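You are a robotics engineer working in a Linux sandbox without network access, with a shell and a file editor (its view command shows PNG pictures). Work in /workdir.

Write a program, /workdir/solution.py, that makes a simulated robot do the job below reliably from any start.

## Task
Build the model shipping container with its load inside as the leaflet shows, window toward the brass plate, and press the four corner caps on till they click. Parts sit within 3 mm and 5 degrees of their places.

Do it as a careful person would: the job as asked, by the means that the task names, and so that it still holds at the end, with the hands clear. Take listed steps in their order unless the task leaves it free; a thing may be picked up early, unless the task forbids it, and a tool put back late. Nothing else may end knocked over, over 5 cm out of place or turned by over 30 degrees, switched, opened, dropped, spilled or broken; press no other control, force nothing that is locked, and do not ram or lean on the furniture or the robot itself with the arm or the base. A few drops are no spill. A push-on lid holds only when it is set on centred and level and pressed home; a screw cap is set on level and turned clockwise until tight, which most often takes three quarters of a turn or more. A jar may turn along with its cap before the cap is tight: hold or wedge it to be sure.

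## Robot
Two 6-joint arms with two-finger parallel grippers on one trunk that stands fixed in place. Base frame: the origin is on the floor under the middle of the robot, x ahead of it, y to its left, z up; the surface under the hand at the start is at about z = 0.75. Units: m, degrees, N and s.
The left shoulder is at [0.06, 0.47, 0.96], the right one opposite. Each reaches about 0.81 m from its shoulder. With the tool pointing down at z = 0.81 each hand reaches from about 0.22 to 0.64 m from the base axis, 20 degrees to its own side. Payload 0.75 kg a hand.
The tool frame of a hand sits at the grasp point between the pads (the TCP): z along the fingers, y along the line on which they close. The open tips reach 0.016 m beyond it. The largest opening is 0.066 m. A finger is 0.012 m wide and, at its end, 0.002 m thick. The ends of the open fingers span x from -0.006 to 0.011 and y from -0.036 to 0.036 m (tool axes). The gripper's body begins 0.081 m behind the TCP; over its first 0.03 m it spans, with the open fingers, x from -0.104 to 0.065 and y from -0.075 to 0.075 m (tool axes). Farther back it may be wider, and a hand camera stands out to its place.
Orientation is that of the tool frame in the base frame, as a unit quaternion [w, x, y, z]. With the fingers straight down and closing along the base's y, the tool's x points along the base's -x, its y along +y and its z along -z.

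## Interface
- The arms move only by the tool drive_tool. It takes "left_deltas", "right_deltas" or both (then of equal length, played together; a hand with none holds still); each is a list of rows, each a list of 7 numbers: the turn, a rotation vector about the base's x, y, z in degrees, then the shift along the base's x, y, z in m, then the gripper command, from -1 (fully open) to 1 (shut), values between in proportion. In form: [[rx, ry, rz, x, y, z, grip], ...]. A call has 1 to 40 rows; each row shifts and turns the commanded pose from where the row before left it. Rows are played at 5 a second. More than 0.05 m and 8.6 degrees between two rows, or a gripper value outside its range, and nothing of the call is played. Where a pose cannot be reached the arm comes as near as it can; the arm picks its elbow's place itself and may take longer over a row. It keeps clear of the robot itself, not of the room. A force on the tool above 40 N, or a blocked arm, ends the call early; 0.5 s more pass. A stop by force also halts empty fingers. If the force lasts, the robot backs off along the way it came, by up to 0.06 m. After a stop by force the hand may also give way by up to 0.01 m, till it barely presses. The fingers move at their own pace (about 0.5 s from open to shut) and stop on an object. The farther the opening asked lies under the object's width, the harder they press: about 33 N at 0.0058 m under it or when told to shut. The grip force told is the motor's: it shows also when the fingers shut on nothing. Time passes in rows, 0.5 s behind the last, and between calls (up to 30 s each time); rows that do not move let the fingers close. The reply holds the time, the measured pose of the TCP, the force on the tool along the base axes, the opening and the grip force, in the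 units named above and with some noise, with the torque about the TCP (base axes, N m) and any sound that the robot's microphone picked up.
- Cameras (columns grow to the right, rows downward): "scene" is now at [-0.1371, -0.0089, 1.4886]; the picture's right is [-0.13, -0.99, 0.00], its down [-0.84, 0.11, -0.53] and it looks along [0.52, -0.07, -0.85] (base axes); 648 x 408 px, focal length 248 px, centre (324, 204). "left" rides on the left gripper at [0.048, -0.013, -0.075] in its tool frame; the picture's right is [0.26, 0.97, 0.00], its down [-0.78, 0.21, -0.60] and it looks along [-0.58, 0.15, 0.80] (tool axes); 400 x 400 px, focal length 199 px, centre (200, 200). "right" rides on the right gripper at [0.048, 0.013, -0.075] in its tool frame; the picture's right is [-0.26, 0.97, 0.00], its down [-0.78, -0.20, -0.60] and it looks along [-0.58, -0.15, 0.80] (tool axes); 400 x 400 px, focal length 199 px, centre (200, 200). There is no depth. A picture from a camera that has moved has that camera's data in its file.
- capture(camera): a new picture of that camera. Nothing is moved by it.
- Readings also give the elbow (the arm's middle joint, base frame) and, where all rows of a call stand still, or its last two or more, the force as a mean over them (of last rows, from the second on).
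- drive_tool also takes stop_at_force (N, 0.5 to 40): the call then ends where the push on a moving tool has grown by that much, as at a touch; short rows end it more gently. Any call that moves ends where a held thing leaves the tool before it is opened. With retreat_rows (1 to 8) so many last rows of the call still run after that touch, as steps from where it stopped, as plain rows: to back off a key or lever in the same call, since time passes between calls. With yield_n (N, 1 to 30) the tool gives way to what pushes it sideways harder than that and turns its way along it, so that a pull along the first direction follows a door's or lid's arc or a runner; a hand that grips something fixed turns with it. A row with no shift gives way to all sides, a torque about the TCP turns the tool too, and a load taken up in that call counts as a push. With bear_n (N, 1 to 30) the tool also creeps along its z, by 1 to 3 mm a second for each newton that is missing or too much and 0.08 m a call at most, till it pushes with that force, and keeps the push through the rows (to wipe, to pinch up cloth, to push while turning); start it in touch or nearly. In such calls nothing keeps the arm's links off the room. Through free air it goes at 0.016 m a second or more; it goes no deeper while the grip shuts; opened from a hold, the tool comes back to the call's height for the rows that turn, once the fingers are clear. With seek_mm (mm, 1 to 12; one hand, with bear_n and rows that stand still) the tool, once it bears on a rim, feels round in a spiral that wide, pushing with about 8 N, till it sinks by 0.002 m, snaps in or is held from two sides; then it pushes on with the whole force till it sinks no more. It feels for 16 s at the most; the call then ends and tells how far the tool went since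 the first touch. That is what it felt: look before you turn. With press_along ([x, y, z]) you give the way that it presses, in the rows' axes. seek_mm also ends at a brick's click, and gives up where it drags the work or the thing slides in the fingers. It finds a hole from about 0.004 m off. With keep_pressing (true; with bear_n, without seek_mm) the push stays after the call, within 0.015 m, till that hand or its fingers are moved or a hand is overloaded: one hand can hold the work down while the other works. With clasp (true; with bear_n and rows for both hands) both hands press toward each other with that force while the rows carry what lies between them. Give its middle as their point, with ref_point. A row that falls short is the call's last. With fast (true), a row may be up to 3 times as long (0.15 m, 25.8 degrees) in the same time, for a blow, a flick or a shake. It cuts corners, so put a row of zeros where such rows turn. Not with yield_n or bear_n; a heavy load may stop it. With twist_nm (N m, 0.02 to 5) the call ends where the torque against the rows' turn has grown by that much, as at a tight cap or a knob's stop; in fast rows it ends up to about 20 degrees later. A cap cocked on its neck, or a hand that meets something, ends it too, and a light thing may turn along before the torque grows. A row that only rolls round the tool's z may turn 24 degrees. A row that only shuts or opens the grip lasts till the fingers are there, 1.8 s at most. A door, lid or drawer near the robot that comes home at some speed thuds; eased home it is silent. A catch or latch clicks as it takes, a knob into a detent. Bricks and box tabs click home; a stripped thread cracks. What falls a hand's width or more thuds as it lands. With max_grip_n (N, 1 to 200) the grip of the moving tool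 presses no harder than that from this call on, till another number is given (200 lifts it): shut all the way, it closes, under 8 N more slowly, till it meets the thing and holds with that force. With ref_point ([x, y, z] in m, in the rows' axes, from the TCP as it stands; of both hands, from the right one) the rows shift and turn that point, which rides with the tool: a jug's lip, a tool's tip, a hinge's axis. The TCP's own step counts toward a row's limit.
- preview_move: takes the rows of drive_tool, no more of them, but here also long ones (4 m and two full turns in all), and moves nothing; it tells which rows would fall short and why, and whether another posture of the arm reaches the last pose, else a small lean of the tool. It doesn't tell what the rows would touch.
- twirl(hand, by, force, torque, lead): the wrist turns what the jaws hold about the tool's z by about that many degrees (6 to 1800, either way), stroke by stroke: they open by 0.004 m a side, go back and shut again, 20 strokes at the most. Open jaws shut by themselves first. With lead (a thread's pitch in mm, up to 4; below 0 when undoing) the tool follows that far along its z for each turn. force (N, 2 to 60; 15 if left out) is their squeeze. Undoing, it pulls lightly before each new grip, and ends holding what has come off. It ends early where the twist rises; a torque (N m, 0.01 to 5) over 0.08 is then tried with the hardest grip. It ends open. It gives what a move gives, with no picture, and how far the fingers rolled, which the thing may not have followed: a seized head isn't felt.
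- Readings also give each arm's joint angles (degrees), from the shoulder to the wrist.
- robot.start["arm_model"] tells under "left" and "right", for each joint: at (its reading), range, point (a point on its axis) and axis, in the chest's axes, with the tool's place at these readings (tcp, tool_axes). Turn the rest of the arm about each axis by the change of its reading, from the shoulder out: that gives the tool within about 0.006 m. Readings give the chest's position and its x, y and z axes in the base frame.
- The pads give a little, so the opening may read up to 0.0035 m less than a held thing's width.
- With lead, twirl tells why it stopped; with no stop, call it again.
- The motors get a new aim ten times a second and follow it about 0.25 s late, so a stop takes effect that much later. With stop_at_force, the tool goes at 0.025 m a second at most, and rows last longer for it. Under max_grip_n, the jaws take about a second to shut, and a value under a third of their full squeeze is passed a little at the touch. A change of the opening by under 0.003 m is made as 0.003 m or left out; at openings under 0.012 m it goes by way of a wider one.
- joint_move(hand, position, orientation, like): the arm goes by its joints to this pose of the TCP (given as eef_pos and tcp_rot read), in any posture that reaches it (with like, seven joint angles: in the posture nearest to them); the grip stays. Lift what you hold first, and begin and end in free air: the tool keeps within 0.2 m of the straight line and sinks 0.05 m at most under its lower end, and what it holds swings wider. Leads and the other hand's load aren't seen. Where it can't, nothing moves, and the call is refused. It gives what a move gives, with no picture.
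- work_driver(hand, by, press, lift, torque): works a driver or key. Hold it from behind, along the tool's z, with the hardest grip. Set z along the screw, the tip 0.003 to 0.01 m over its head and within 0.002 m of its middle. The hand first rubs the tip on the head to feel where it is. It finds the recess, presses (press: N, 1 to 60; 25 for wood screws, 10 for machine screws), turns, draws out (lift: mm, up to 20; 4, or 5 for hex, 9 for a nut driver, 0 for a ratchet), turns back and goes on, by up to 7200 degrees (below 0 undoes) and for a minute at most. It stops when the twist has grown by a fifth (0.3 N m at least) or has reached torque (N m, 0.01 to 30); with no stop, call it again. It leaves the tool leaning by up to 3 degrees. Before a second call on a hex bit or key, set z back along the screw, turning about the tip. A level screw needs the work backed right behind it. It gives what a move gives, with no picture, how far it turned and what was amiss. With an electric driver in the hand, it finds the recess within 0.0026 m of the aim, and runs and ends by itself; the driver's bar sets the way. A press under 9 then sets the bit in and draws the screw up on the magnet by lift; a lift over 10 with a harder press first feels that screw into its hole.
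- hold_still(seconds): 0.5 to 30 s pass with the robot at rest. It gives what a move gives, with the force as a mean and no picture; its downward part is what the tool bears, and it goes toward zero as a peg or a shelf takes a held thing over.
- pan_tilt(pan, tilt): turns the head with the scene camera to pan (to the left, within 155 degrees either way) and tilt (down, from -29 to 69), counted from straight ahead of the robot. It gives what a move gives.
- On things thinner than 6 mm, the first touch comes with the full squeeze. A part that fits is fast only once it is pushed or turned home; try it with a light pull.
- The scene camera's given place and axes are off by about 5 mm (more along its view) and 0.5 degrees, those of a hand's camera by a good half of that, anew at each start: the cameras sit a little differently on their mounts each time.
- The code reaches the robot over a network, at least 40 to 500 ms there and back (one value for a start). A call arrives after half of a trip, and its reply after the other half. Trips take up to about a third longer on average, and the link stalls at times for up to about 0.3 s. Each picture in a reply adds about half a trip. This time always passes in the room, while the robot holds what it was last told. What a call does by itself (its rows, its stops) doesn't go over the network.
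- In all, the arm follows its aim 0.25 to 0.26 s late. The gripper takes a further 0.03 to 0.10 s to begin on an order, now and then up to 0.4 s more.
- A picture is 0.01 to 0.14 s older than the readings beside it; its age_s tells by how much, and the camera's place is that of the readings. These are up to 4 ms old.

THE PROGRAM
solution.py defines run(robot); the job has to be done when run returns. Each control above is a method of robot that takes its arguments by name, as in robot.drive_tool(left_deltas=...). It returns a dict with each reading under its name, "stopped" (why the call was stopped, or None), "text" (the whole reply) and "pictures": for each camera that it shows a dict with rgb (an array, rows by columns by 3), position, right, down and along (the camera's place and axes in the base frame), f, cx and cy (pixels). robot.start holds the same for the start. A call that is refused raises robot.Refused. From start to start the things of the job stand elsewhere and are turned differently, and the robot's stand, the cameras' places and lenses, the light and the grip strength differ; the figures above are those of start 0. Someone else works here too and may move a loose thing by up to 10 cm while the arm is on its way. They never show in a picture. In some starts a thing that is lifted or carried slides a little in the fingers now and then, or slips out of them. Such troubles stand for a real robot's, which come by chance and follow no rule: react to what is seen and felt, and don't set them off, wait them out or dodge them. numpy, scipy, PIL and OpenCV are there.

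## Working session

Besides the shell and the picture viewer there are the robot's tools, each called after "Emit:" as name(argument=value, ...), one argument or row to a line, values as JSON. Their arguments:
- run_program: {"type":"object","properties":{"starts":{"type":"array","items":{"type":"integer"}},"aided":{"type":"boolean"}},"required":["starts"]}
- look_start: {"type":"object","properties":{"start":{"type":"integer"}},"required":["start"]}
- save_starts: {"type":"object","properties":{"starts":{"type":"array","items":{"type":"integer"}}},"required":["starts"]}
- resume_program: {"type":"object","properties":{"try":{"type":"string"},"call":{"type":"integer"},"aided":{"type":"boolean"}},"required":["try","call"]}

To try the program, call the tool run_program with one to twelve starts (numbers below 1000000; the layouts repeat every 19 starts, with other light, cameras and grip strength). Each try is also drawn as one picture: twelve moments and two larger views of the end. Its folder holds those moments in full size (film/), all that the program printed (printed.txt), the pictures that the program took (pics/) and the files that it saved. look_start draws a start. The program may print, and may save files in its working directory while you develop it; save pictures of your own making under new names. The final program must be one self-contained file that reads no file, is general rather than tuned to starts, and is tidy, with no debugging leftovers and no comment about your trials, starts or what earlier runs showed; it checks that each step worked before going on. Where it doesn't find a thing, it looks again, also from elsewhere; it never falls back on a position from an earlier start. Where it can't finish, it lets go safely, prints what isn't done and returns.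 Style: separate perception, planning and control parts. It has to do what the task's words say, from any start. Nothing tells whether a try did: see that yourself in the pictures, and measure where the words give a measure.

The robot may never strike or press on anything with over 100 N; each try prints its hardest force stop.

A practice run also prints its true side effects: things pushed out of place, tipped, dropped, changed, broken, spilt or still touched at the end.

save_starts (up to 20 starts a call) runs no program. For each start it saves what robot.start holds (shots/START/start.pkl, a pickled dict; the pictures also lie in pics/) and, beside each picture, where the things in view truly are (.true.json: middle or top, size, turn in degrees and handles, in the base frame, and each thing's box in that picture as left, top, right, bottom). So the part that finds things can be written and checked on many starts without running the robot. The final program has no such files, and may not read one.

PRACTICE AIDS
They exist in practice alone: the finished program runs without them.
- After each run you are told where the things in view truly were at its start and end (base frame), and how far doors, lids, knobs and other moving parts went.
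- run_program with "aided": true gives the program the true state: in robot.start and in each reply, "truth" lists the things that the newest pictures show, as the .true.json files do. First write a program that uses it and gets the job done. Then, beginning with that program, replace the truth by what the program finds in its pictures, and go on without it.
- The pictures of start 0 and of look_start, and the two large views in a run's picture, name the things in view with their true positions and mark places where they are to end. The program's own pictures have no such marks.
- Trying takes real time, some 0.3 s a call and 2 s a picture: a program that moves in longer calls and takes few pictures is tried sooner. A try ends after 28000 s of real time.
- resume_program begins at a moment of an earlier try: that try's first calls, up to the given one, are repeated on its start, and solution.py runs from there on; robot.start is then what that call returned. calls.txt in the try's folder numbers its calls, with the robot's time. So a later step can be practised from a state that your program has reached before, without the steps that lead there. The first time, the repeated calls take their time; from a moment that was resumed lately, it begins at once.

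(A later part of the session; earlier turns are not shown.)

```bash
cd /workdir && cat src/90_fit.py src/95_job.py
```

```text
# ======================================================================================
# Control: taking parts and setting them in
# ======================================================================================

class Fitter:
    """Carries out the moves that the planners chose, and checks each."""

    HOVER = 2.5 * MM
    DIP = 4.5 * MM
    DIPS = 7
    NO_FORCE = np.zeros(3)

    def __init__(self, scout, planner):
        self.scout, self.planner, self.origin = scout, planner, None
        self.link, self.belief, self.arms = scout.link, scout.belief, scout.arms

    def approach(self, touch, place, height, opening):
        """Brings the open hand that high above a grip."""
        arm, tool = self.arms[touch.hand], touch.tool(place)
        if any(map(self.belief.held, self.arms)):
            raise Trouble("a hand is not free")
        self.scout.clear(self.belief.other(touch.hand))
        arm.open(min(opening, touch.hand.opening + 1 * MM))
        arm.travel(touch.hand.joints_for(shifted(tool, way_up(tool) * height)))
        arm.open(opening)

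    def grasp(self, touch, place, kind):
        """Goes down around what stands at that place and shuts the fingers on it."""
        arm, tool = self.arms[touch.hand], touch.tool(place)
        up = way_up(tool)
        arm.open(touch.opening)
        height = (touch.hand.pose - tool)[:3, 3] @ up
        arm.settle(shifted(tool, up * height), np.eye(4), spread(2, 2, 2, 4), 2)
        try:
            arm.straight(shifted(tool, up * 4 * MM))
            if (touch.hand.pose - tool)[:3, 3] @ up > 9 * MM:
                raise Trouble(f"the fingers do not pass the {kind.name}")
            arm.settle(tool @ pose(PADS), pose(PADS), spread(1.2, 1.2, 1, 1.1), 3)
            arm.shut(kind.squeeze)
            note("shut", touch.hand.opening / MM)
            if not arm.holds(touch.grip.width):
                raise Trouble(f"the fingers missed the {kind.name}")
        except Trouble:
            self.withdraw(touch.hand, touch.opening, height)
            raise

    def withdraw(self, hand, opening, height):
        self.arms[hand].open(opening)
        self.arms[hand].rise(way_up(hand.pose) * height)

    def pull(self, touch, rod, course):
        """Slides the plinth by one of its rods."""
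        hand, plinth, foot = touch.hand, self.scout.plinth, pose((rod.real, rod.imag, 0))
        self.approach(touch, course[0], touch.station.lift, touch.opening)
        self.scout.track_plinth(self.scout.snap(hand))
        self.grasp(touch, plinth.pose @ foot, ROD)
        start = hand.pose
        try:
            self.arms[hand].drag([touch.tool(place) @ inverse(touch.tool(course[0])) @ start for place in course])
        finally:
            shift = (hand.pose - start)[:3, 3] * (1, 1, 0)
            nearest = min(course, key=lambda place: norm((place - course[0])[:3, 3] - shift))
            place = pose(course[0][:3, 3] + shift, nearest[:3, :3])
            self.belief.put(plinth, None, place @ inverse(foot), spread(0.03, 0.1, 0.1, 0.3))
            self.belief.loosen(plinth, spread(0, 7, 3, 0), place)
            self.withdraw(hand, touch.opening, touch.station.lift)

    def take(self, thing, touch, leave):
        """Picks a part up. False if it is not where it was, so that the grip has to be planned anew."""
        hand, before = touch.hand, thing.pose
        self.approach(touch, before, Planner.CLEAR, WIDEST if thing.kind in WALLS else touch.opening)
        if not self.scout.confirm(thing, hand):
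            return False
        change = twist_between(touch.tool(before), touch.tool(thing.pose))
        if norm(change[3:]) > 5 * MM or norm(change[:3]) > 7 * DEG:
            return False
        thing.sure, self.origin = False, Station(thing.pose, thing.kind.turns, touch.station.depth)
        self.grasp(touch, thing.pose, thing.kind)
        self.attach(thing, touch, leave)
        self.arms[hand].rise(Z * touch.station.lift)
        return True

    def attach(self, thing, touch, leave):
        """The fingers have centred and squared the part. Its frame is turned to that of where it is to go."""
        hand, grip = touch.hand, touch.grip
        held = inverse(hand.pose) @ thing.pose @ touch.turn @ grip.frame
        held = pose(held[:3, 3] * (1, 0, 1), turn_onto(held[:3, 1], Y) @ held[:3, :3])
        self.belief.put(thing, hand, hand.pose @ held @ inverse(leave.turn @ grip.frame), np.zeros(6))
        self.belief.loosen(thing, 1.5 * CREEP, hand.pose @ pose(PADS))
        thing.width = grip.width

    def holds(self, thing):
        return isinstance(thing.parent, Hand) and self.arms[thing.parent].holds(thing.width)

    def check_hold(self, thing):
        if not self.holds(thing):
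            raise Trouble(f"the {thing.kind.name} has slipped out")

    @staticmethod
    def height(thing, station):
        return (thing.pose - station.place)[2, 3]

    def deliver(self, thing, station, opening):
        """Sets a held part down, at a second go if need be. Gives the hands that are there to see it."""
        try:
            return self.set_down(thing, station, opening)
        except Trouble as trouble:
            if not self.holds(thing):
                raise
            print(f"Trying again, as {trouble}.")
            self.scout.locate_plinth(thing.parent)
            return self.set_down(thing, station, opening)

    def set_down(self, thing, station, opening):
        """Carries a held part to a station, sets it in and lets go."""
        hand, arm = thing.parent, self.arms[thing.parent]
        eyes = self.line_up(thing, station)
        try:
            if station.depth:
                self.engage(thing, station, eyes)
            if station.depth > 20 * MM:
                eyes = [hand]
                with contextlib.suppress(Trouble):
                    self.scout.clear(self.belief.other(hand))
            if thing.kind is CAP and station.depth:
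                self.press(arm, station.place @ inverse(thing.local), (0, 6, 11, 16, 21))
            else:
                self.lower(thing, station)
        except Trouble:
            arm.rise(Z * (station.lift - self.height(thing, station)))
            raise
        self.let_go(thing, station, opening)
        return eyes

    def let_go(self, thing, station, opening):
        """Opens the fingers. The part drops the rest of the way, and one that is askew tips level."""
        hand, height, seated = thing.parent, self.height(thing, station), isinstance(station, Seat)
        self.arms[hand].open(opening)
        place, sigmas = shifted(thing.pose, -Z * height), spread(1.2, 1.5, 0.8, 0.8 + max(height / MM - 2, 0))
        thing.sure = not seated and np.abs(station.place[2, :3]).max() > 0.999
        if not seated and not thing.sure:
            floor = ground(self.belief, thing.middle[None], thing)[0]
            place = shifted(thing.kind.resting(levelled(place)), np.r_[thing.middle[:2], floor])
        self.belief.put(thing, station.plinth if seated else None, place, sigmas)
        self.withdraw(hand, opening, Planner.CLEAR)

    def line_up(self, thing, station):
        """Carries a held part to above a station and measures it there. Gives the hands that see it."""
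        hand = thing.parent
        for _ in range(3):
            self.check_hold(thing)
            turn_about = self.planner.best_turn(thing, station)
            if turn_about is None:
                break
            self.belief.reframe(thing, inverse(turn_about))
            self.scout.clear(self.belief.other(hand))
            self.arms[hand].travel(hand.joints_for(shifted(station.place, Z * station.lift) @ inverse(thing.local)))
            self.check_hold(thing)
            eyes = self.scout.post_lookout(thing)
            self.scout.watch(thing, eyes)
            error = twist_between(thing.pose, shifted(station.place, Z * station.lift))
            note("lined up", thing.kind.name, len(eyes), error / spread(1, 1, 1, 1))
            if norm(error[:3]) < 5 * DEG and norm(error[3:]) < 10 * MM:
                return eyes
        raise Trouble(f"the {thing.kind.name} sits badly in the fingers")

    def hover(self, thing, mouth):
        """The pose just above the mouth from which a swing of the shoulder brings the part into it."""
        hand = thing.parent
        above = np.clip((thing.pose - mouth)[2, 3], self.HOVER - 0.5 * MM, self.HOVER + 0.5 * MM)
        joints = self.arms[hand].swung(hand.joints_for(mouth @ inverse(thing.local)), thing.local, -above)
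        return hand.pose_at(joints) @ thing.local

    def aim_at(self, thing, station, aim, eyes):
        """Holds a part just above a station's mouth, but for the twist given as the aim."""
        half = thing.shape.high[:2]
        tolerances = np.r_[np.minimum(0.9 * MM / half[::-1], 1 * DEG), min(0.3 * station.play[1] / half[0], 1 * DEG),
                           0.45 * station.play, 1 * MM]
        for look in range(3):
            goal = self.hover(thing, nudge(station.mouth, aim))
            error = twist_between(thing.pose, goal)
            if look and (np.abs(error) < 1.3 * tolerances).all():
                break
            if look and norm(error[:3]) > 6 * DEG:
                raise Trouble(f"the {thing.kind.name} has slid in the fingers")
            self.arms[thing.parent].settle(goal, thing.local, tolerances, 6)
            self.check_hold(thing)
            if look < 2:
                self.scout.watch(thing, eyes)

    def engage(self, thing, station, eyes):
        """Brings a held part into the mouth of a station: aim, dip, and after a miss aim anew."""
        hand, misses = thing.parent, []
        for _ in range(self.DIPS):
            self.aim_at(thing, station, next_aim(thing.kind, station.play, misses), eyes)
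            if self.dips_in(thing, station.mouth):
                return
            misses.append(twist_between(station.mouth, thing.pose))
            note("miss", thing.kind.name, len(misses))
            self.arms[hand].swing(thing.local, misses[-1][5] - self.HOVER - 1.5 * MM)
            self.belief.loosen(thing, CREEP, hand.pose @ pose(PADS))
        raise Trouble(f"the {thing.kind.name} does not go in")

    def dips_in(self, thing, mouth):
        """Whether a held part sinks into the mouth below it, at a light push or else a firmer one."""
        for depth in self.DIP, 1.5 * self.DIP:
            self.arms[thing.parent].swing(thing.local, (thing.pose - mouth)[2, 3] + depth, self.NO_FORCE)
            note("dip", thing.kind.name, twist_between(mouth, thing.pose) / spread(1, 1, 1, 1))
            if (thing.pose - mouth)[2, 3] < -2.2 * MM:
                return True
        return False

    def lower(self, thing, station):
        """Goes down till the part rests, with more force where it binds. If it is well in, it may yet fall home."""
        arm, force = self.arms[thing.parent], 0
        while force <= 12:
            before = self.height(thing, station)
            goal = before - 35 * MM if before > 40 * MM else -1.5 * MM
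            arm.straight(shifted(station.place, Z * goal) @ inverse(thing.local), 6 * MM, -Z * force)
            note("lower", thing.kind.name, force, twist_between(station.place, thing.pose) / spread(1, 1, 1, 1))
            self.check_hold(thing)
            height = self.height(thing, station)
            if height < 1 * MM or (force and before - 0.4 * MM < height < 2.2 * MM) or not station.depth:
                return
            if height > goal + (5 * MM if goal > 0 else 0):
                force += 4
        if height > max(3 * MM, station.depth / 2):
            raise Trouble(f"the {thing.kind.name} is stuck")

    def press(self, arm, tool, forces):
        """Pushes down toward a pose of the tool, harder and harder, till something clicks."""
        clicks = self.link.clicks
        for force in forces:
            below = max((arm.hand.pose - tool)[2, 3] - (2 if force else 8) * MM, -2 * MM)
            arm.straight(shifted(tool, Z * below), 4 * MM, -Z * force)
            note("press", force, twist_between(tool, arm.hand.pose) / spread(1, 1, 1, 1), self.link.clicks)
            if self.link.clicks > clicks:
                return

    def press_home(self, cap, hand):
        """Pushes on a cap that stands on its rod with the tips of the shut fingers."""
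        self.scout.track_plinth(self.scout.snap(hand))
        arm, matrix = self.arms[hand], hand.pose[:3, :3]
        tips = np.array([FINGER[0, 2 if matrix[2, 0] < 0 else 1], 0, FINGER[0, 0]]) * MM
        tool = pose(apply(cap.pose, Z * CAP.height) - matrix @ tips, matrix)
        arm.shut()
        arm.settle(shifted(tool, Z * 6 * MM), np.eye(4), spread(2, 2, 1, 2), 4)
        try:
            self.press(arm, tool, (0, 12, 20, 26, 32))
        finally:
            arm.rise(Z * Planner.CLEAR)

    def latch(self, cap, seat, hand, clicks):
        """Sees to it that a cap which was let go has clicked since there were so many clicks."""
        if self.link.clicks == clicks:
            self.press_home(cap, hand)
        if self.link.clicks == clicks:
            raise Trouble("the cap does not click")
        self.belief.put(cap, seat.plinth, seat.place, spread(1, 1, 0.5, 0.5))
        self.accept(cap, seat)

    def verify(self, thing, seat, eyes):
        """Looks whether a part sits in its seat: first by the cameras of those hands, then from elsewhere."""
        traces = [self.scout.track_plinth(self.scout.snap(hand)).get(thing) for hand in eyes]
        if share_fitting(traces)[0] < Sight.CLEAR or not seat.takes(thing):
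            self.belief.loosen(thing, spread(3, 3, 2, 2))
            points, pictures, traces = apply(thing.pose, thing.kind.sketches[60][0][:, 0]), [], []
            for _ in range(2):
                pictures.append(self.scout.view(self.scout.hand_for(thing.middle), thing.middle, points,
                                                (0.09, 0.13, 0.18), earlier=pictures))
                traces.append(self.scout.track_plinth(pictures[-1]).get(thing))
            if share_fitting(traces)[0] < Sight.GOOD or not seat.takes(thing):
                raise Trouble(f"the {thing.kind.name} does not sit right")
        self.accept(thing, seat)

    def accept(self, thing, seat):
        """Makes a part one of the model."""
        if thing.parent is None:
            self.belief.put(thing, seat.plinth, thing.pose, spread(0.5, 0.5, 0.5, 0.5))
        seat.part, thing.sure, thing.missed = thing, True, 0
        self.belief.pin(thing, pose(np.r_[thing.pose[:2, 3], seat.place[2, 3]], rot(Z * yaw_of(thing.pose))),
                        spread(0.3, 1000, 1000, 0.3), seat.plinth)

    def put_away(self, thing):
        """Puts a held part down on a free spot; a wall goes back into its rack if it can."""
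        stations = itertools.chain([self.origin] * (thing.kind in WALLS), self.planner.anywhere(thing))
        within_reach = (station for station in stations if self.planner.best_turn(thing, station) is not None)
        for station in itertools.islice(within_reach, 4):
            with contextlib.suppress(Trouble):
                self.deliver(thing, station, min(thing.width + 8 * MM, WIDEST))
            if not self.holds(thing):
                return

    def free_hands(self):
        """Puts down what the hands still hold. Gives the kind and the last place of each part that they lost."""
        lost = []
        for hand in self.arms:
            thing = self.belief.held(hand)
            if thing and self.holds(thing):
                self.put_away(thing)
            if thing and thing.parent is hand and not self.holds(thing):
                lost.append((thing.kind, thing.middle))
                self.belief.remove(thing)
                with contextlib.suppress(Trouble):
                    self.withdraw(hand, min(thing.width + 6 * MM, WIDEST), Planner.CLEAR)
        return lost


# ======================================================================================
# The job
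# ======================================================================================

class Job:
    """Works through the leaflet."""

    ROUNDS, TROUBLES = 20, 6

    def __init__(self, robot):
        self.belief = Belief()
        self.link, space = Link(robot, self.belief), Space(self.belief)
        self.arms = {hand: Arm(self.link, space, hand) for hand in self.belief.hands.values()}
        self.scout, self.planner = Scout(self.link, space, self.arms), Planner(space)
        self.fitter, self.steps, self.stand = Fitter(self.scout, self.planner), [], np.zeros(3)

    @property
    def seats(self):
        return [seat for step in self.steps for seat in step]

    def open_seats(self, kind=None):
        return [seat for seat in self.seats if not seat.part and kind in (None, seat.kind)]

    def spare_parts(self, kind):
        return [thing for thing in self.belief.all(kind) if all(thing is not seat.part for seat in self.seats)]

    def draw_plinth_near(self):
        """Slides the plinth to where both arms reach all of it, unless it still stands there."""
        if norm(self.scout.plinth.middle - self.stand) < 20 * MM:
            return
        for _ in range(8):
            pull = Slider(self.belief, self.scout.plinth, self.open_seats()).choose(self.planner)
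            if pull is None:
                break
            try:
                self.fitter.pull(*pull)
            except Trouble as trouble:
                print(f"While sliding the plinth, {trouble}.")
            self.scout.locate_plinth(pull[0].hand)
        self.stand = self.scout.plinth.middle

    def choose_part(self, seat):
        """The part for a seat: one that lies on the plinth and is in the way, or else the handiest."""
        parts, back = self.spare_parts(seat.kind), inverse(seat.plinth.pose)
        there = [part for part in parts if (np.abs(apply(back, part.middle)) < PLINTH.shape.high)[:2].all()]
        paired = [part for part, other in pair_up(parts, self.open_seats(seat.kind)) if other is seat]
        return (there + paired + parts)[0]

    def adopt(self, thing, seat):
        """Makes a part that was found in a seat one of the model; a cap is pressed first."""
        if thing.kind is CAP:
            clicks, touch = self.link.clicks, self.planner.plan(thing, seat, seat, 0)[0]
            self.fitter.approach(touch, thing.pose, Planner.CLEAR, touch.opening)
            self.fitter.press_home(thing, touch.hand)
            if self.link.clicks > clicks:
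                self.belief.put(thing, seat.plinth, seat.place, spread(1, 1, 0.5, 0.5))
        if seat.takes(thing):
            self.fitter.accept(thing, seat)

    def advance(self, thing, seat, variety):
        """Moves a part to its seat, or a stage nearer to it."""
        depth = 20 * MM if thing.kind in WALLS else 0
        for near in [near for near in self.scout.finder.seats if not near.part and near.meets(thing)]:
            self.belief.reframe(thing, min(thing.kind.turns, key=lambda step: norm(thing.pose @ step - near.place)))
            seat, depth = near, max((near.mouth - thing.pose)[2, 3], 0)
            if depth > near.depth / 2:
                self.adopt(thing, near)
            if near.part:
                return
        take, leave = self.planner.plan(thing, Station(thing.pose, thing.kind.turns, depth), seat, variety)
        note("move", thing.kind.name, take.hand.name, thing.middle, tilt_of(thing.pose) / DEG, leave.station is seat)
        clicks = self.link.clicks
        if self.fitter.take(thing, take, leave):
            eyes = self.fitter.deliver(thing, leave.station, leave.opening)
            if leave.station is seat and thing.kind is CAP:
                self.fitter.latch(thing, seat, take.hand, clicks)
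            elif leave.station is seat:
                self.fitter.verify(thing, seat, eyes)

    def recover(self, seat):
        """After trouble: frees the hands, measures the model anew, and looks for what was lost."""
        lost = self.fitter.free_hands()
        with contextlib.suppress(Trouble):
            self.scout.locate_plinth(self.scout.hand_for(seat.place[:3, 3]))
        for kind, spot in lost:
            with contextlib.suppress(Trouble):
                self.scout.search(kind, spot)

    def fill(self, seat):
        """Tries to bring a part into a seat, each time a little differently."""
        troubles = 0
        for _ in range(self.ROUNDS):
            try:
                self.draw_plinth_near()
                if not self.spare_parts(seat.kind) and not self.scout.search(seat.kind):
                    print(f"A {seat.kind.name} is nowhere to be seen.")
                    return
                thing = self.choose_part(seat)
                if thing.sure:
                    self.advance(thing, seat, 0.7 * troubles)
                else:
                    self.scout.refind(thing)
            except Trouble as trouble:
                print(f"Trouble: {trouble}.")
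                troubles += 1
                self.recover(seat)
            if seat.part or troubles == self.TROUBLES:
                return

    def review(self):
        """Looks again at parts of the model that the latest pictures did not bear out."""
        for seat in self.seats:
            if seat.part and seat.part.missed > 2:
                thing, seat.part = seat.part, None
                thing.sure = False
                try:
                    self.fitter.verify(thing, seat, [])
                except Trouble as trouble:
                    print(f"Trouble: {trouble}.")

    def prepare(self):
        self.scout.survey()
        self.steps = leaflet(self.scout.plinth)

    def build(self):
        """Fills the seats in their order, as far as the steps before them are done."""
        failed = []
        for _ in range(2 * len(self.seats)):
            self.scout.finder.seats = next((step for step in self.steps if not all(seat.part for seat in step)), [])
            seat = next((seat for seat in self.scout.finder.seats if not seat.part and seat not in failed), None)
            if seat is None:
                return
            self.fill(seat)
            failed += [] if seat.part else [seat]
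            self.review()

    def finish(self):
        """Takes the hands clear and tells what is not done."""
        self.fitter.free_hands()
        for hand in self.arms:
            with contextlib.suppress(Trouble):
                self.scout.clear(hand)
        left = [seat.kind.name for seat in self.open_seats()] if self.steps else ["everything"]
        print("Not done: " + ", ".join(left) + "." if left else "The container is built.")


def run(robot):
    job = Job(robot)
    try:
        job.prepare()
        job.build()
    except Trouble as trouble:
        print(f"Giving up: {trouble}.")
    job.finish()
```

```bash
cd /workdir && cat src/70_space.py src/75_grasp.py
```

```text
# ======================================================================================
# Planning: free space and paths
# ======================================================================================

DOWN = np.diag([-1.0, 1.0, -1.0])
STAND = Fixture(Shape([block(250, 700, 830, 925, -70, 0)]), np.eye(4))
LEAFLET = Shape([block(60, 220, 0, 250, 280, 0)])


def hand_balls(hand, opening):
    """Balls (middle and radius) that fill the fingers and, with some room to spare, the gripper."""
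    side, balls = hand.parent.chain.side, []
    for z in (15, 11, 6, 0, -7, -15, -25, -36, -48, -62):
        low, high, thickness = (np.interp(-z, -FINGER[:, 0], FINGER[:, column]) for column in (1, 2, 3))
        radius = thickness / 2
        balls += [(x, sign * (opening / 2 / MM + radius), z, radius)
                  for x in np.linspace(low + 0.8 * radius, high - 0.8 * radius, 3) for sign in (-1, 1)]
    balls += [(2, y, -97, 25) for y in np.linspace(-58, 58, 7)]
    balls += [(0, 0, z, 45) for z in (-135, -175, -215)]
    balls += [(55, -15 * side, -84, 19), (45, 0, -105, 24), (-45, 0, -115, 24)]
    balls += [ball for sign in (-1, 1) for ball in ((-80, 8 * sign, -108, 27), (-96, 15 * sign, -93, 13))]
    return np.array(balls) * MM


def load_balls(thing):
    """Balls that fill a held thing's box, in the tool's frame."""
    low, high = thing.shape.low, thing.shape.high
    radius = np.clip((high - low).min() / 2, 6 * MM, 10 * MM)
    axes = [np.linspace(a + min(radius, (b - a) / 2) * 0.7, b - min(radius, (b - a) / 2) * 0.7,
                        int((b - a) / (1.8 * radius)) + 2) for a, b in zip(low, high)]
    points = apply(thing.local, np.array(list(itertools.product(*axes))))
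    return np.c_[points, np.full(len(points), radius)]


def lowest_points(tools, balls):
    return (tools[:, 2, :3] @ balls[:, :3].T + tools[:, 2, 3:] - balls[:, 3]).min(1)


def strain(joints, slack=0):
    """A cost that grows as joints near their limits or the arm is stretched; infinite beyond the slack."""
    room = (np.minimum(joints - JOINT_RANGE[0], JOINT_RANGE[1] - joints) + slack) / DEG
    cost = (np.maximum(1 - room / 14, 0) ** 2).sum(-1) + 1.5 * np.maximum(1 - room[..., 2] / 26, 0) ** 2
    return np.where((room > 0).all(-1), cost, np.inf)


class Space:
    """Where a hand can go. A load is carried low; an empty hand keeps above any thing that may have been moved."""

    FAR = 30 * MM
    TALLEST = 135 * MM

    def __init__(self, belief):
        self.belief, self.zones = belief, [STAND]

    def gaps(self, tools, balls, skip=(), hand=None):
        """For each tool pose, how near the balls come to anything, up to FAR; given a hand, to the other arm too."""
        points = np.einsum("nij,bj->nbi", tools[:, :3, :3], balls[:, :3]) + tools[:, None, :3, 3]
        gaps = np.minimum(points[..., 2] - balls[:, 3] - TABLE, self.FAR)
        extent = (norm(balls[:, :3], 1) + balls[:, 3]).max() + self.FAR
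        for body in self.belief.bodies(hand) + self.zones:
            if body in skip or (hand and body is self.belief.held(hand)):
                continue
            back, solid = inverse(body.pose), body.solid
            near = np.flatnonzero(norm(apply(back, tools[:, :3, 3]) - solid.middle, 1) < solid.radius + extent)
            local = apply(back, points[near])
            outside = np.maximum(solid.low - local, local - solid.high).max(2)
            rows, columns = np.nonzero(outside - balls[:, 3] < gaps[near])
            gaps[near[rows], columns] = np.minimum(gaps[near[rows], columns],
                                                   solid.distance(local[rows, columns]) - balls[columns, 3])
        return gaps.min(1)

    def balls(self, hand):
        loads = [load_balls(thing) for thing in self.belief.things if thing.parent is hand]
        return np.vstack([hand_balls(hand, hand.opening)] + loads)

    @staticmethod
    def raised(hand, joints, rise):
        """The joints with the tool so much higher, drawn in toward the shoulder as far as that needs."""
        tool = shifted(hand.pose_at(joints), Z * rise)
        inward = unit((hand.parent.chain.shoulder - tool[:3, 3]) * (1, 1, 0))
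        options = hand.joints_for(np.array([shifted(tool, inward * step) for step in np.arange(0, 0.15, 0.005)]))
        return options[np.argmax(options[:, 2] >= min(joints[2], 36 * DEG))]

    def ways(self, hand, goal):
        """Lists of joint angles that lead to the goal: first the lowest and plainest, then some that back off."""
        start, balls = hand.parent.joints, self.balls(hand)
        ends = np.array([hand.pose_at(joints) for joints in (start, goal)])
        safe = TABLE + self.TALLEST + (ends[:, 2, 3] - lowest_points(ends, balls)).max()
        far = norm((ends[1] - ends[0])[:2, 3]) > 40 * MM and not self.belief.held(hand)
        lowest = max(ends[:, 2, 3].min(), safe * far)
        levels = np.unique([lowest, *(max(lowest, ends[:, 2, 3].max()) + np.array([0, 25, 50, 80, 120, 160]) * MM)])
        aside = Y * hand.parent.chain.side * 70 * MM
        backs = [[joints] + [hand.joints_for(shifted(end, step)) for step in (-60 * MM * end[:3, 2], aside)]
                 for joints, end in zip((start, goal), ends)]
        for last, first in itertools.product(backs[1], backs[0]):
            for level in levels:
                rises = [(joints, level - hand.pose_at(joints)[2, 3]) for joints in (first, last)]
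                lifts = [self.raised(hand, joints, rise) if rise > 5 * MM else joints for joints, rise in rises]
                yield np.array([start, first, *lifts, last, goal])

    def route(self, hand, goal):
        """Joint angles between which the arm can go straight from where it is to the goal."""
        balls, best = self.balls(hand), (-np.inf, None)
        for stops in self.ways(hand, goal):
            if np.isfinite(strain(stops[norm(stops - stops[0], 1) > 0], 4 * DEG)).all():
                path = np.vstack([np.linspace(a, b, int(np.abs(b - a) @ (50, 50, 40, 20, 20, 10)) + 2)
                                  for a, b in zip(stops, stops[1:])])
                tools = np.array([hand.pose_at(joints) for joints in path])
                gaps = self.gaps(tools, balls, hand=hand)
                gone = np.r_[0, np.cumsum(norm(np.diff(tools[:, :3, 3], axis=0), 1))]
                needed = np.minimum(gaps[0] + 0.15 * gone, gaps[-1] + 0.15 * (gone[-1] - gone)).clip(max=20 * MM)
                if gaps.min() > min(gaps[0], gaps[-1], 4 * MM) - 2 * MM:
                    best = max(best, ((gaps - needed).min(), stops[1:]), key=lambda item: item[0])
            if best[0] > -2 * MM:
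                break
        if best[1] is None:
            raise Trouble("the way is not free")
        return best[1]


class Viewer:
    """Chooses where to hold a hand's camera."""

    def __init__(self, space):
        self.space, self.belief = space, space.belief
        tilts = [np.eye(3)] + [rot(rot(Z * angle)[:, 0] * tilt * DEG)
                               for tilt in (20, 38, 55) for angle in np.arange(8) * np.pi / 4]
        self.turns = np.array([pose(matrix=tilt @ rot(Z * angle) @ DOWN)
                               for tilt in tilts for angle in np.arange(12) * np.pi / 6])

    def choose(self, sample, target, points, distances, earlier=(), facing=None, near=None, high=False):
        """The joints that best show the points, with the target at one of the distances ahead of the fingers.

        The sample is a picture of the hand's camera. A view is worth less the more it is like an earlier
        picture, the less it looks along the directions given as facing, and the farther the joints are from
        those given as near, or else from where they are. If high, the hand keeps above parts that are not known.
        """
        hand, balls = sample.hand, self.space.balls(sample.hand)
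        tools = np.vstack([pose(target) @ self.turns @ pose((0.29 * distance - 26 * MM, 0, -distance))
                           for distance in distances])
        joints = hand.joints_for(tools)
        near, weights = (hand.parent.joints, (1, 1, 1, 0.7, 0.7, 0.5)) if near is None else (near, (0, 0, 0, 2, 0, 3))
        costs = 0.15 * strain(joints) + 0.1 * np.abs(joints - near) @ weights
        apart = (tools - self.belief.other(hand).pose)[:, 1] @ (0, 0, -WRIST_TO_TOOL, 1) * hand.parent.chain.side
        fit = np.isfinite(costs) & (apart > 0.12) & (lowest_points(tools, balls) > TABLE + high * 155 * MM)
        tools, joints, costs = tools[fit], joints[fit], costs[fit]
        cameras = tools @ hand.camera.local
        rays = points - cameras[:, None, :3, 3]
        pixels = np.int32(sample.pixels(np.einsum("nji,npj->npi", cameras[:, :3, :3], rays))).clip(0, sample.size - 1)
        lengths = norm(rays, 2)
        worth = shrunk(sample.free, 15)[pixels[..., 1], pixels[..., 0]] * ((0.1 + min(distances)) / lengths).clip(max=1)
        if facing is not None:
            worth = worth * (0.25 + norm(rays @ np.transpose(facing), 2) / lengths)
        for picture in earlier:
            before = points - picture.pose[:3, 3]
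            alike = np.exp(((rays * before).sum(2) / lengths / norm(before, 1) - 1) / 0.12)
            worth = worth * (1 - picture.shows(points) * (0.35 + 0.5 * alike))
        order = np.argsort(costs - worth.mean(1) / worth.mean(1).max(initial=1e-6))[:600]
        order = order[self.space.gaps(tools[order], balls, hand=hand) > 28 * MM][:40]
        if not len(order):
            raise Trouble("there is no place to look from")
        for body in self.belief.bodies(hand):
            back = inverse(body.pose)
            if norm(apply(back, target) - body.shape.middle) < 0.2 + body.shape.radius:
                for index, eye in zip(order, apply(back, cameras[order, :3, 3])):
                    worth[index] *= ~body.solid.hides(eye, apply(back, points), -1.5 * MM)
        worth = worth[order].mean(1)
        return joints[order[np.argmin(costs[order] - worth / max(worth.max(), 1e-6))]]


# ======================================================================================
# Planning: grips, and how a part gets to its place
# ======================================================================================

class Grip:
    """A way to hold a part: closing along the y of a frame on it, leaning about that axis, more or less deep."""

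    def __init__(self, frame, width, lean, shallow):
        matrix = rot(Y * lean) @ DOWN
        self.frame, self.width, self.tool = frame, width, frame @ pose(-matrix @ (PADS + Z * shallow), matrix)
        self.cost = 0.5 * (min(abs(lean), 50 * DEG) / (25 * DEG)) ** 2 + shallow / (4 * MM)


def grips_for(kind, upward=1.0):
    """The grips worth trying on a part whose axis points so much upward: across it, and if it lies, also endwise."""
    heights, leans = [kind.grip_height], np.arange(-42, 43, 7) if upward > 0.7 else np.arange(-174, 181, 6)
    if upward < -0.7:
        heights = [kind.height - kind.grip_height]
    if upward <= 0.7 and abs(heights[0] - kind.height / 2) > 4 * MM:
        heights.append(kind.height / 2)
    frames = [(pose(Z * height), kind.width) for height in heights]
    if abs(upward) <= 0.7 and kind.height < 52 * MM:
        frames += [(pose(kind.shape.middle, rot(X * sign * np.pi / 2)), kind.height) for sign in (-1, 1)]
    return [Grip(frame, width, lean * DEG, shallow * MM)
            for frame, width in frames for lean in leans for shallow in (0, 2.5)]


class Station:
    """A pose where a part is taken up or put down, and the turns of the part that are all the same there.

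    depth: how far the part slides in. play: how far it may be off, along its x and y, and still go in.
    """

    def __init__(self, local, turns, depth=0.0, play=(2 * MM, 0.7 * MM)):
        self.local, self.turns, self.depth, self.play = local, turns, depth, np.array(play)
        self.lift = max(depth, 8 * MM) + 16 * MM

    @property
    def place(self):
        return self.local

    @property
    def mouth(self):
        return shifted(self.place, Z * self.depth)


class Touch:
    """How a hand meets a part at a station: by which grip, with the part turned how, opened how wide."""

    def __init__(self, hand, grip, turn_about, opening, station):
        self.hand, self.grip, self.turn, self.opening, self.station = hand, grip, turn_about, opening, station

    def tool(self, place):
        return place @ self.turn @ self.grip.tool


def way_up(tools):
    """The direction nearest to straight up in which open fingers pass along a part."""
    up = Z - tools[..., :3, 1] * tools[..., 2:3, 1]
    return up / norm(up, -1)[..., None].clip(1e-6)


class Planner:
    """Finds grips that suit both ends of a move, by way of free spots if there is none."""

    CLEAR = 40 * MM
    RELAY = 4.0

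    def __init__(self, space):
        self.space, self.belief, self.least_gap = space, space.belief, 1 * MM

    def rate(self, hand, grips, station, skip, roughly=False):
        """The cost of each of these equally wide grips at the station, with the best turn and opening for it."""
        tools = station.place @ station.turns[:, None] @ np.array([grip.tool for grip in grips])
        costs = np.where((tools[..., 2, 2] < -0.55) & (np.abs(tools[..., 2, 1]) < 0.6), 0.0, np.inf)
        open_ = np.isfinite(costs)
        tools, lifted = tools[open_], tools[open_]
        lifted[:, 2, 3] += station.lift
        joints = hand.joints_for(tools)
        cost = strain(joints) + strain(hand.joints_for(lifted)) + 0.1 * joints[:, 5] ** 2
        cost += 0.3 * (1 + tools[:, 2, 2]) + 3 * tools[:, 2, 1] ** 2
        openings = np.minimum(np.maximum(grips[0].width + np.array([14, 6]) * MM, (22 * MM, 14 * MM)), WIDEST)
        wide, left = np.zeros(len(tools), int), np.flatnonzero(np.isfinite(cost))
        steps = np.array([0] if roughly else [0, 0.2, 0.5, 1]) * max(station.lift, self.CLEAR)
        passing = np.repeat(tools[left, None], len(steps), 1)
        passing[..., :3, 3] += way_up(tools[left])[:, None] * steps[:, None]
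        extras = []
        for opening in openings[int(roughly or isinstance(station, Seat)):]:
            gaps = self.space.gaps(passing.reshape(-1, 4, 4), hand_balls(hand, opening), skip)
            gaps = gaps.reshape(-1, len(steps)).min(1)
            extras.append(np.where(gaps > self.least_gap, np.maximum(1 - gaps / (5 * MM), 0) * 1.5, np.inf))
        extras = np.array(extras) + np.array([0, 0.7])[:len(extras), None]
        cost[left] += extras.min(0)
        wide[left] = extras.argmin(0) + 2 - len(extras)
        costs[open_], widths = cost, np.zeros(costs.shape)
        widths[open_] = openings[wide]
        return costs.min(0), [Touch(hand, grips[index], station.turns[best], widths[best, index], station)
                              for index, best in enumerate(costs.argmin(0))]

    def table(self, thing, grips, station, roughly=False):
        """The costs and touches of all grips of both hands at a station."""
        rated = [self.rate(hand, list(alike), station, [thing], roughly) for hand in self.belief.hands.values()
                 for _, alike in itertools.groupby(grips, lambda grip: grip.width)]
        return np.concatenate([costs for costs, _ in rated]), [touch for _, touches in rated for touch in touches]

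    def spots(self, thing, handy):
        """Free level spots to put a part down, well apart from each other; if handy, a few near its own arm."""
        area = Finder.AREA[::7].copy()
        area[:, 2] = ground(self.belief, area, thing)
        reach = min(thing.shape.radius, 45 * MM) + 14 * MM
        ring = np.array([rot(Z * angle)[:, 0] * reach for angle in np.arange(8) * np.pi / 4])
        level = np.all([ground(self.belief, area + step, thing) == area[:, 2] for step in ring], 0)
        area = area[level & (self.belief.table_room(area) > reach + 25 * MM) & (area[:, 0] < 0.58)]
        room = np.full(len(area), 0.1)
        for body in self.belief.things + self.belief.fixtures:
            if body is not thing and getattr(body, "kind", None) is not BOARD:
                room = np.minimum(room, body.solid.distance(apply(inverse(body.pose), area + Z * 8 * MM)))
        chosen, far = [], np.abs(norm((area - Chain(side_of(thing)).shoulder)[:, :2], 1) - 0.38)
        for index in np.argsort(handy * 0.4 * far - room):
            if room[index] > reach and all(norm(area[index] - other) > 0.06 for other in chosen):
                chosen.append(area[index])
        return chosen[:4 if handy else 24]

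    def stopovers(self, thing, upward=1.0):
        """Stations on free spots, each with an extra cost. A part that is let go askew rights itself."""
        kind, tipping = thing.kind, np.arctan2(thing.kind.width, thing.kind.height)
        stances, turns, yaws = [(0, 3 * (kind in WALLS))], kind.turns, np.arange(0, 360 / (kind.folds or 360), 22.5)
        if upward <= 0.7:
            shares = np.array([-0.5, -0.25, 0, 0.25, 0.5])
            stances = [(share * tipping, abs(share)) for share in shares] + [(np.pi, 0)] * int(upward < -0.7)
            stances += [(sign * np.pi / 2 + share * (np.pi / 2 - tipping), abs(share))
                        for sign in (-1, 1) for share in (shares if upward < -0.7 else [0])]
            turns, yaws = kind.turns[np.abs(kind.turns[:, 1, 1]) > 0.999], np.arange(0, 180, 30)
        return [(Station(flat_pose(*spot, yaw * DEG) @ kind.resting(rot(Y * angle)), turns), 3 * extra)
                for spot in self.spots(thing, upward <= 0.7) for yaw in yaws for angle, extra in stances]

    def plan(self, thing, start, goal, variety):
        """The touches at both ends of the next move of a part toward the goal; tighter ones if need be.

        The variety is how much chance adds to the costs, so that a move that failed is not merely repeated.
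        """
        try:
            for self.least_gap in 1 * MM, -1 * MM:
                touches = self.next_move(thing, start, goal, variety)
                if touches:
                    return touches
        finally:
            self.least_gap = 1 * MM
        raise Trouble(f"no grip brings the {thing.kind.name} to its place")

    def next_move(self, thing, start, goal, variety):
        grips = grips_for(thing.kind, start.place[2, 2])
        own = np.tile([grip.cost for grip in grips], 2) + RANDOM.uniform(0, variety, 2 * len(grips))
        (first, takes), (last, leaves) = self.table(thing, grips, start), self.table(thing, grips, goal)
        best = np.argmin(first + own + last)
        direct = (first + own + last)[best]
        worth_a_detour = direct > 1.5 * self.RELAY + variety and np.isfinite(first).any()
        stations, checked = self.stopovers(thing, start.place[2, 2]) if worth_a_detour else [], {}
        costs = np.array([self.table(thing, grips, station, True)[0] + extra for station, extra in stations])
        while stations:
            onward = (costs + own + last).min(1) + self.RELAY
            for _ in range(2):
                onward = np.minimum(onward, (costs + own + (costs + onward[:, None]).min(0)).min(1) + self.RELAY)
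            totals = first + own + costs + onward[:, None]
            index, choice = np.unravel_index(totals.argmin(), totals.shape)
            if totals.min() >= direct:
                break
            if index in checked:
                note("plan by a stopover", totals.min(), direct, checked[index][choice].station.place[:3, 2:].T)
                return takes[choice], checked[index][choice]
            exact, checked[index] = self.table(thing, grips, stations[index][0])
            costs[index] = exact + stations[index][1]
        note("plan direct", direct)
        return (takes[best], leaves[best]) if np.isfinite(direct) else None

    def best_turn(self, thing, station):
        """The turn in which the hand that holds a part best brings it to the station, or None if it cannot."""
        hand = thing.parent
        places = np.array([shifted(station.place, Z * station.lift * share) for share in (0, 0.5, 1)])
        tools = places @ station.turns[:, None] @ inverse(thing.local)
        gaps = self.space.gaps(tools.reshape(-1, 4, 4), hand_balls(hand, hand.opening + 4 * MM), [thing])
        gaps = gaps.reshape(-1, 3).min(1)
        costs = strain(hand.joints_for(tools), 4 * DEG).max(1) + np.maximum(1 - gaps / (2 * MM), 0)
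        costs += np.where(gaps > -2 * MM, 2.0 * (np.arange(len(gaps)) > 0), np.inf)
        return station.turns[costs.argmin()] if np.isfinite(costs.min()) else None

    def anywhere(self, thing):
        """Stations to get rid of a held part: upright if that can be, and else the way it hangs in the fingers."""
        yield from [] if thing.kind in WALLS else [station for station, _ in self.stopovers(thing)]
        hanging = thing.kind.resting(DOWN @ thing.local[:3, :3])
        for spot, yaw in itertools.product(self.spots(thing, True), (0, 45, -45)):
            yield Station(flat_pose(*spot, yaw * DEG) @ hanging, thing.kind.turns[:1])
```

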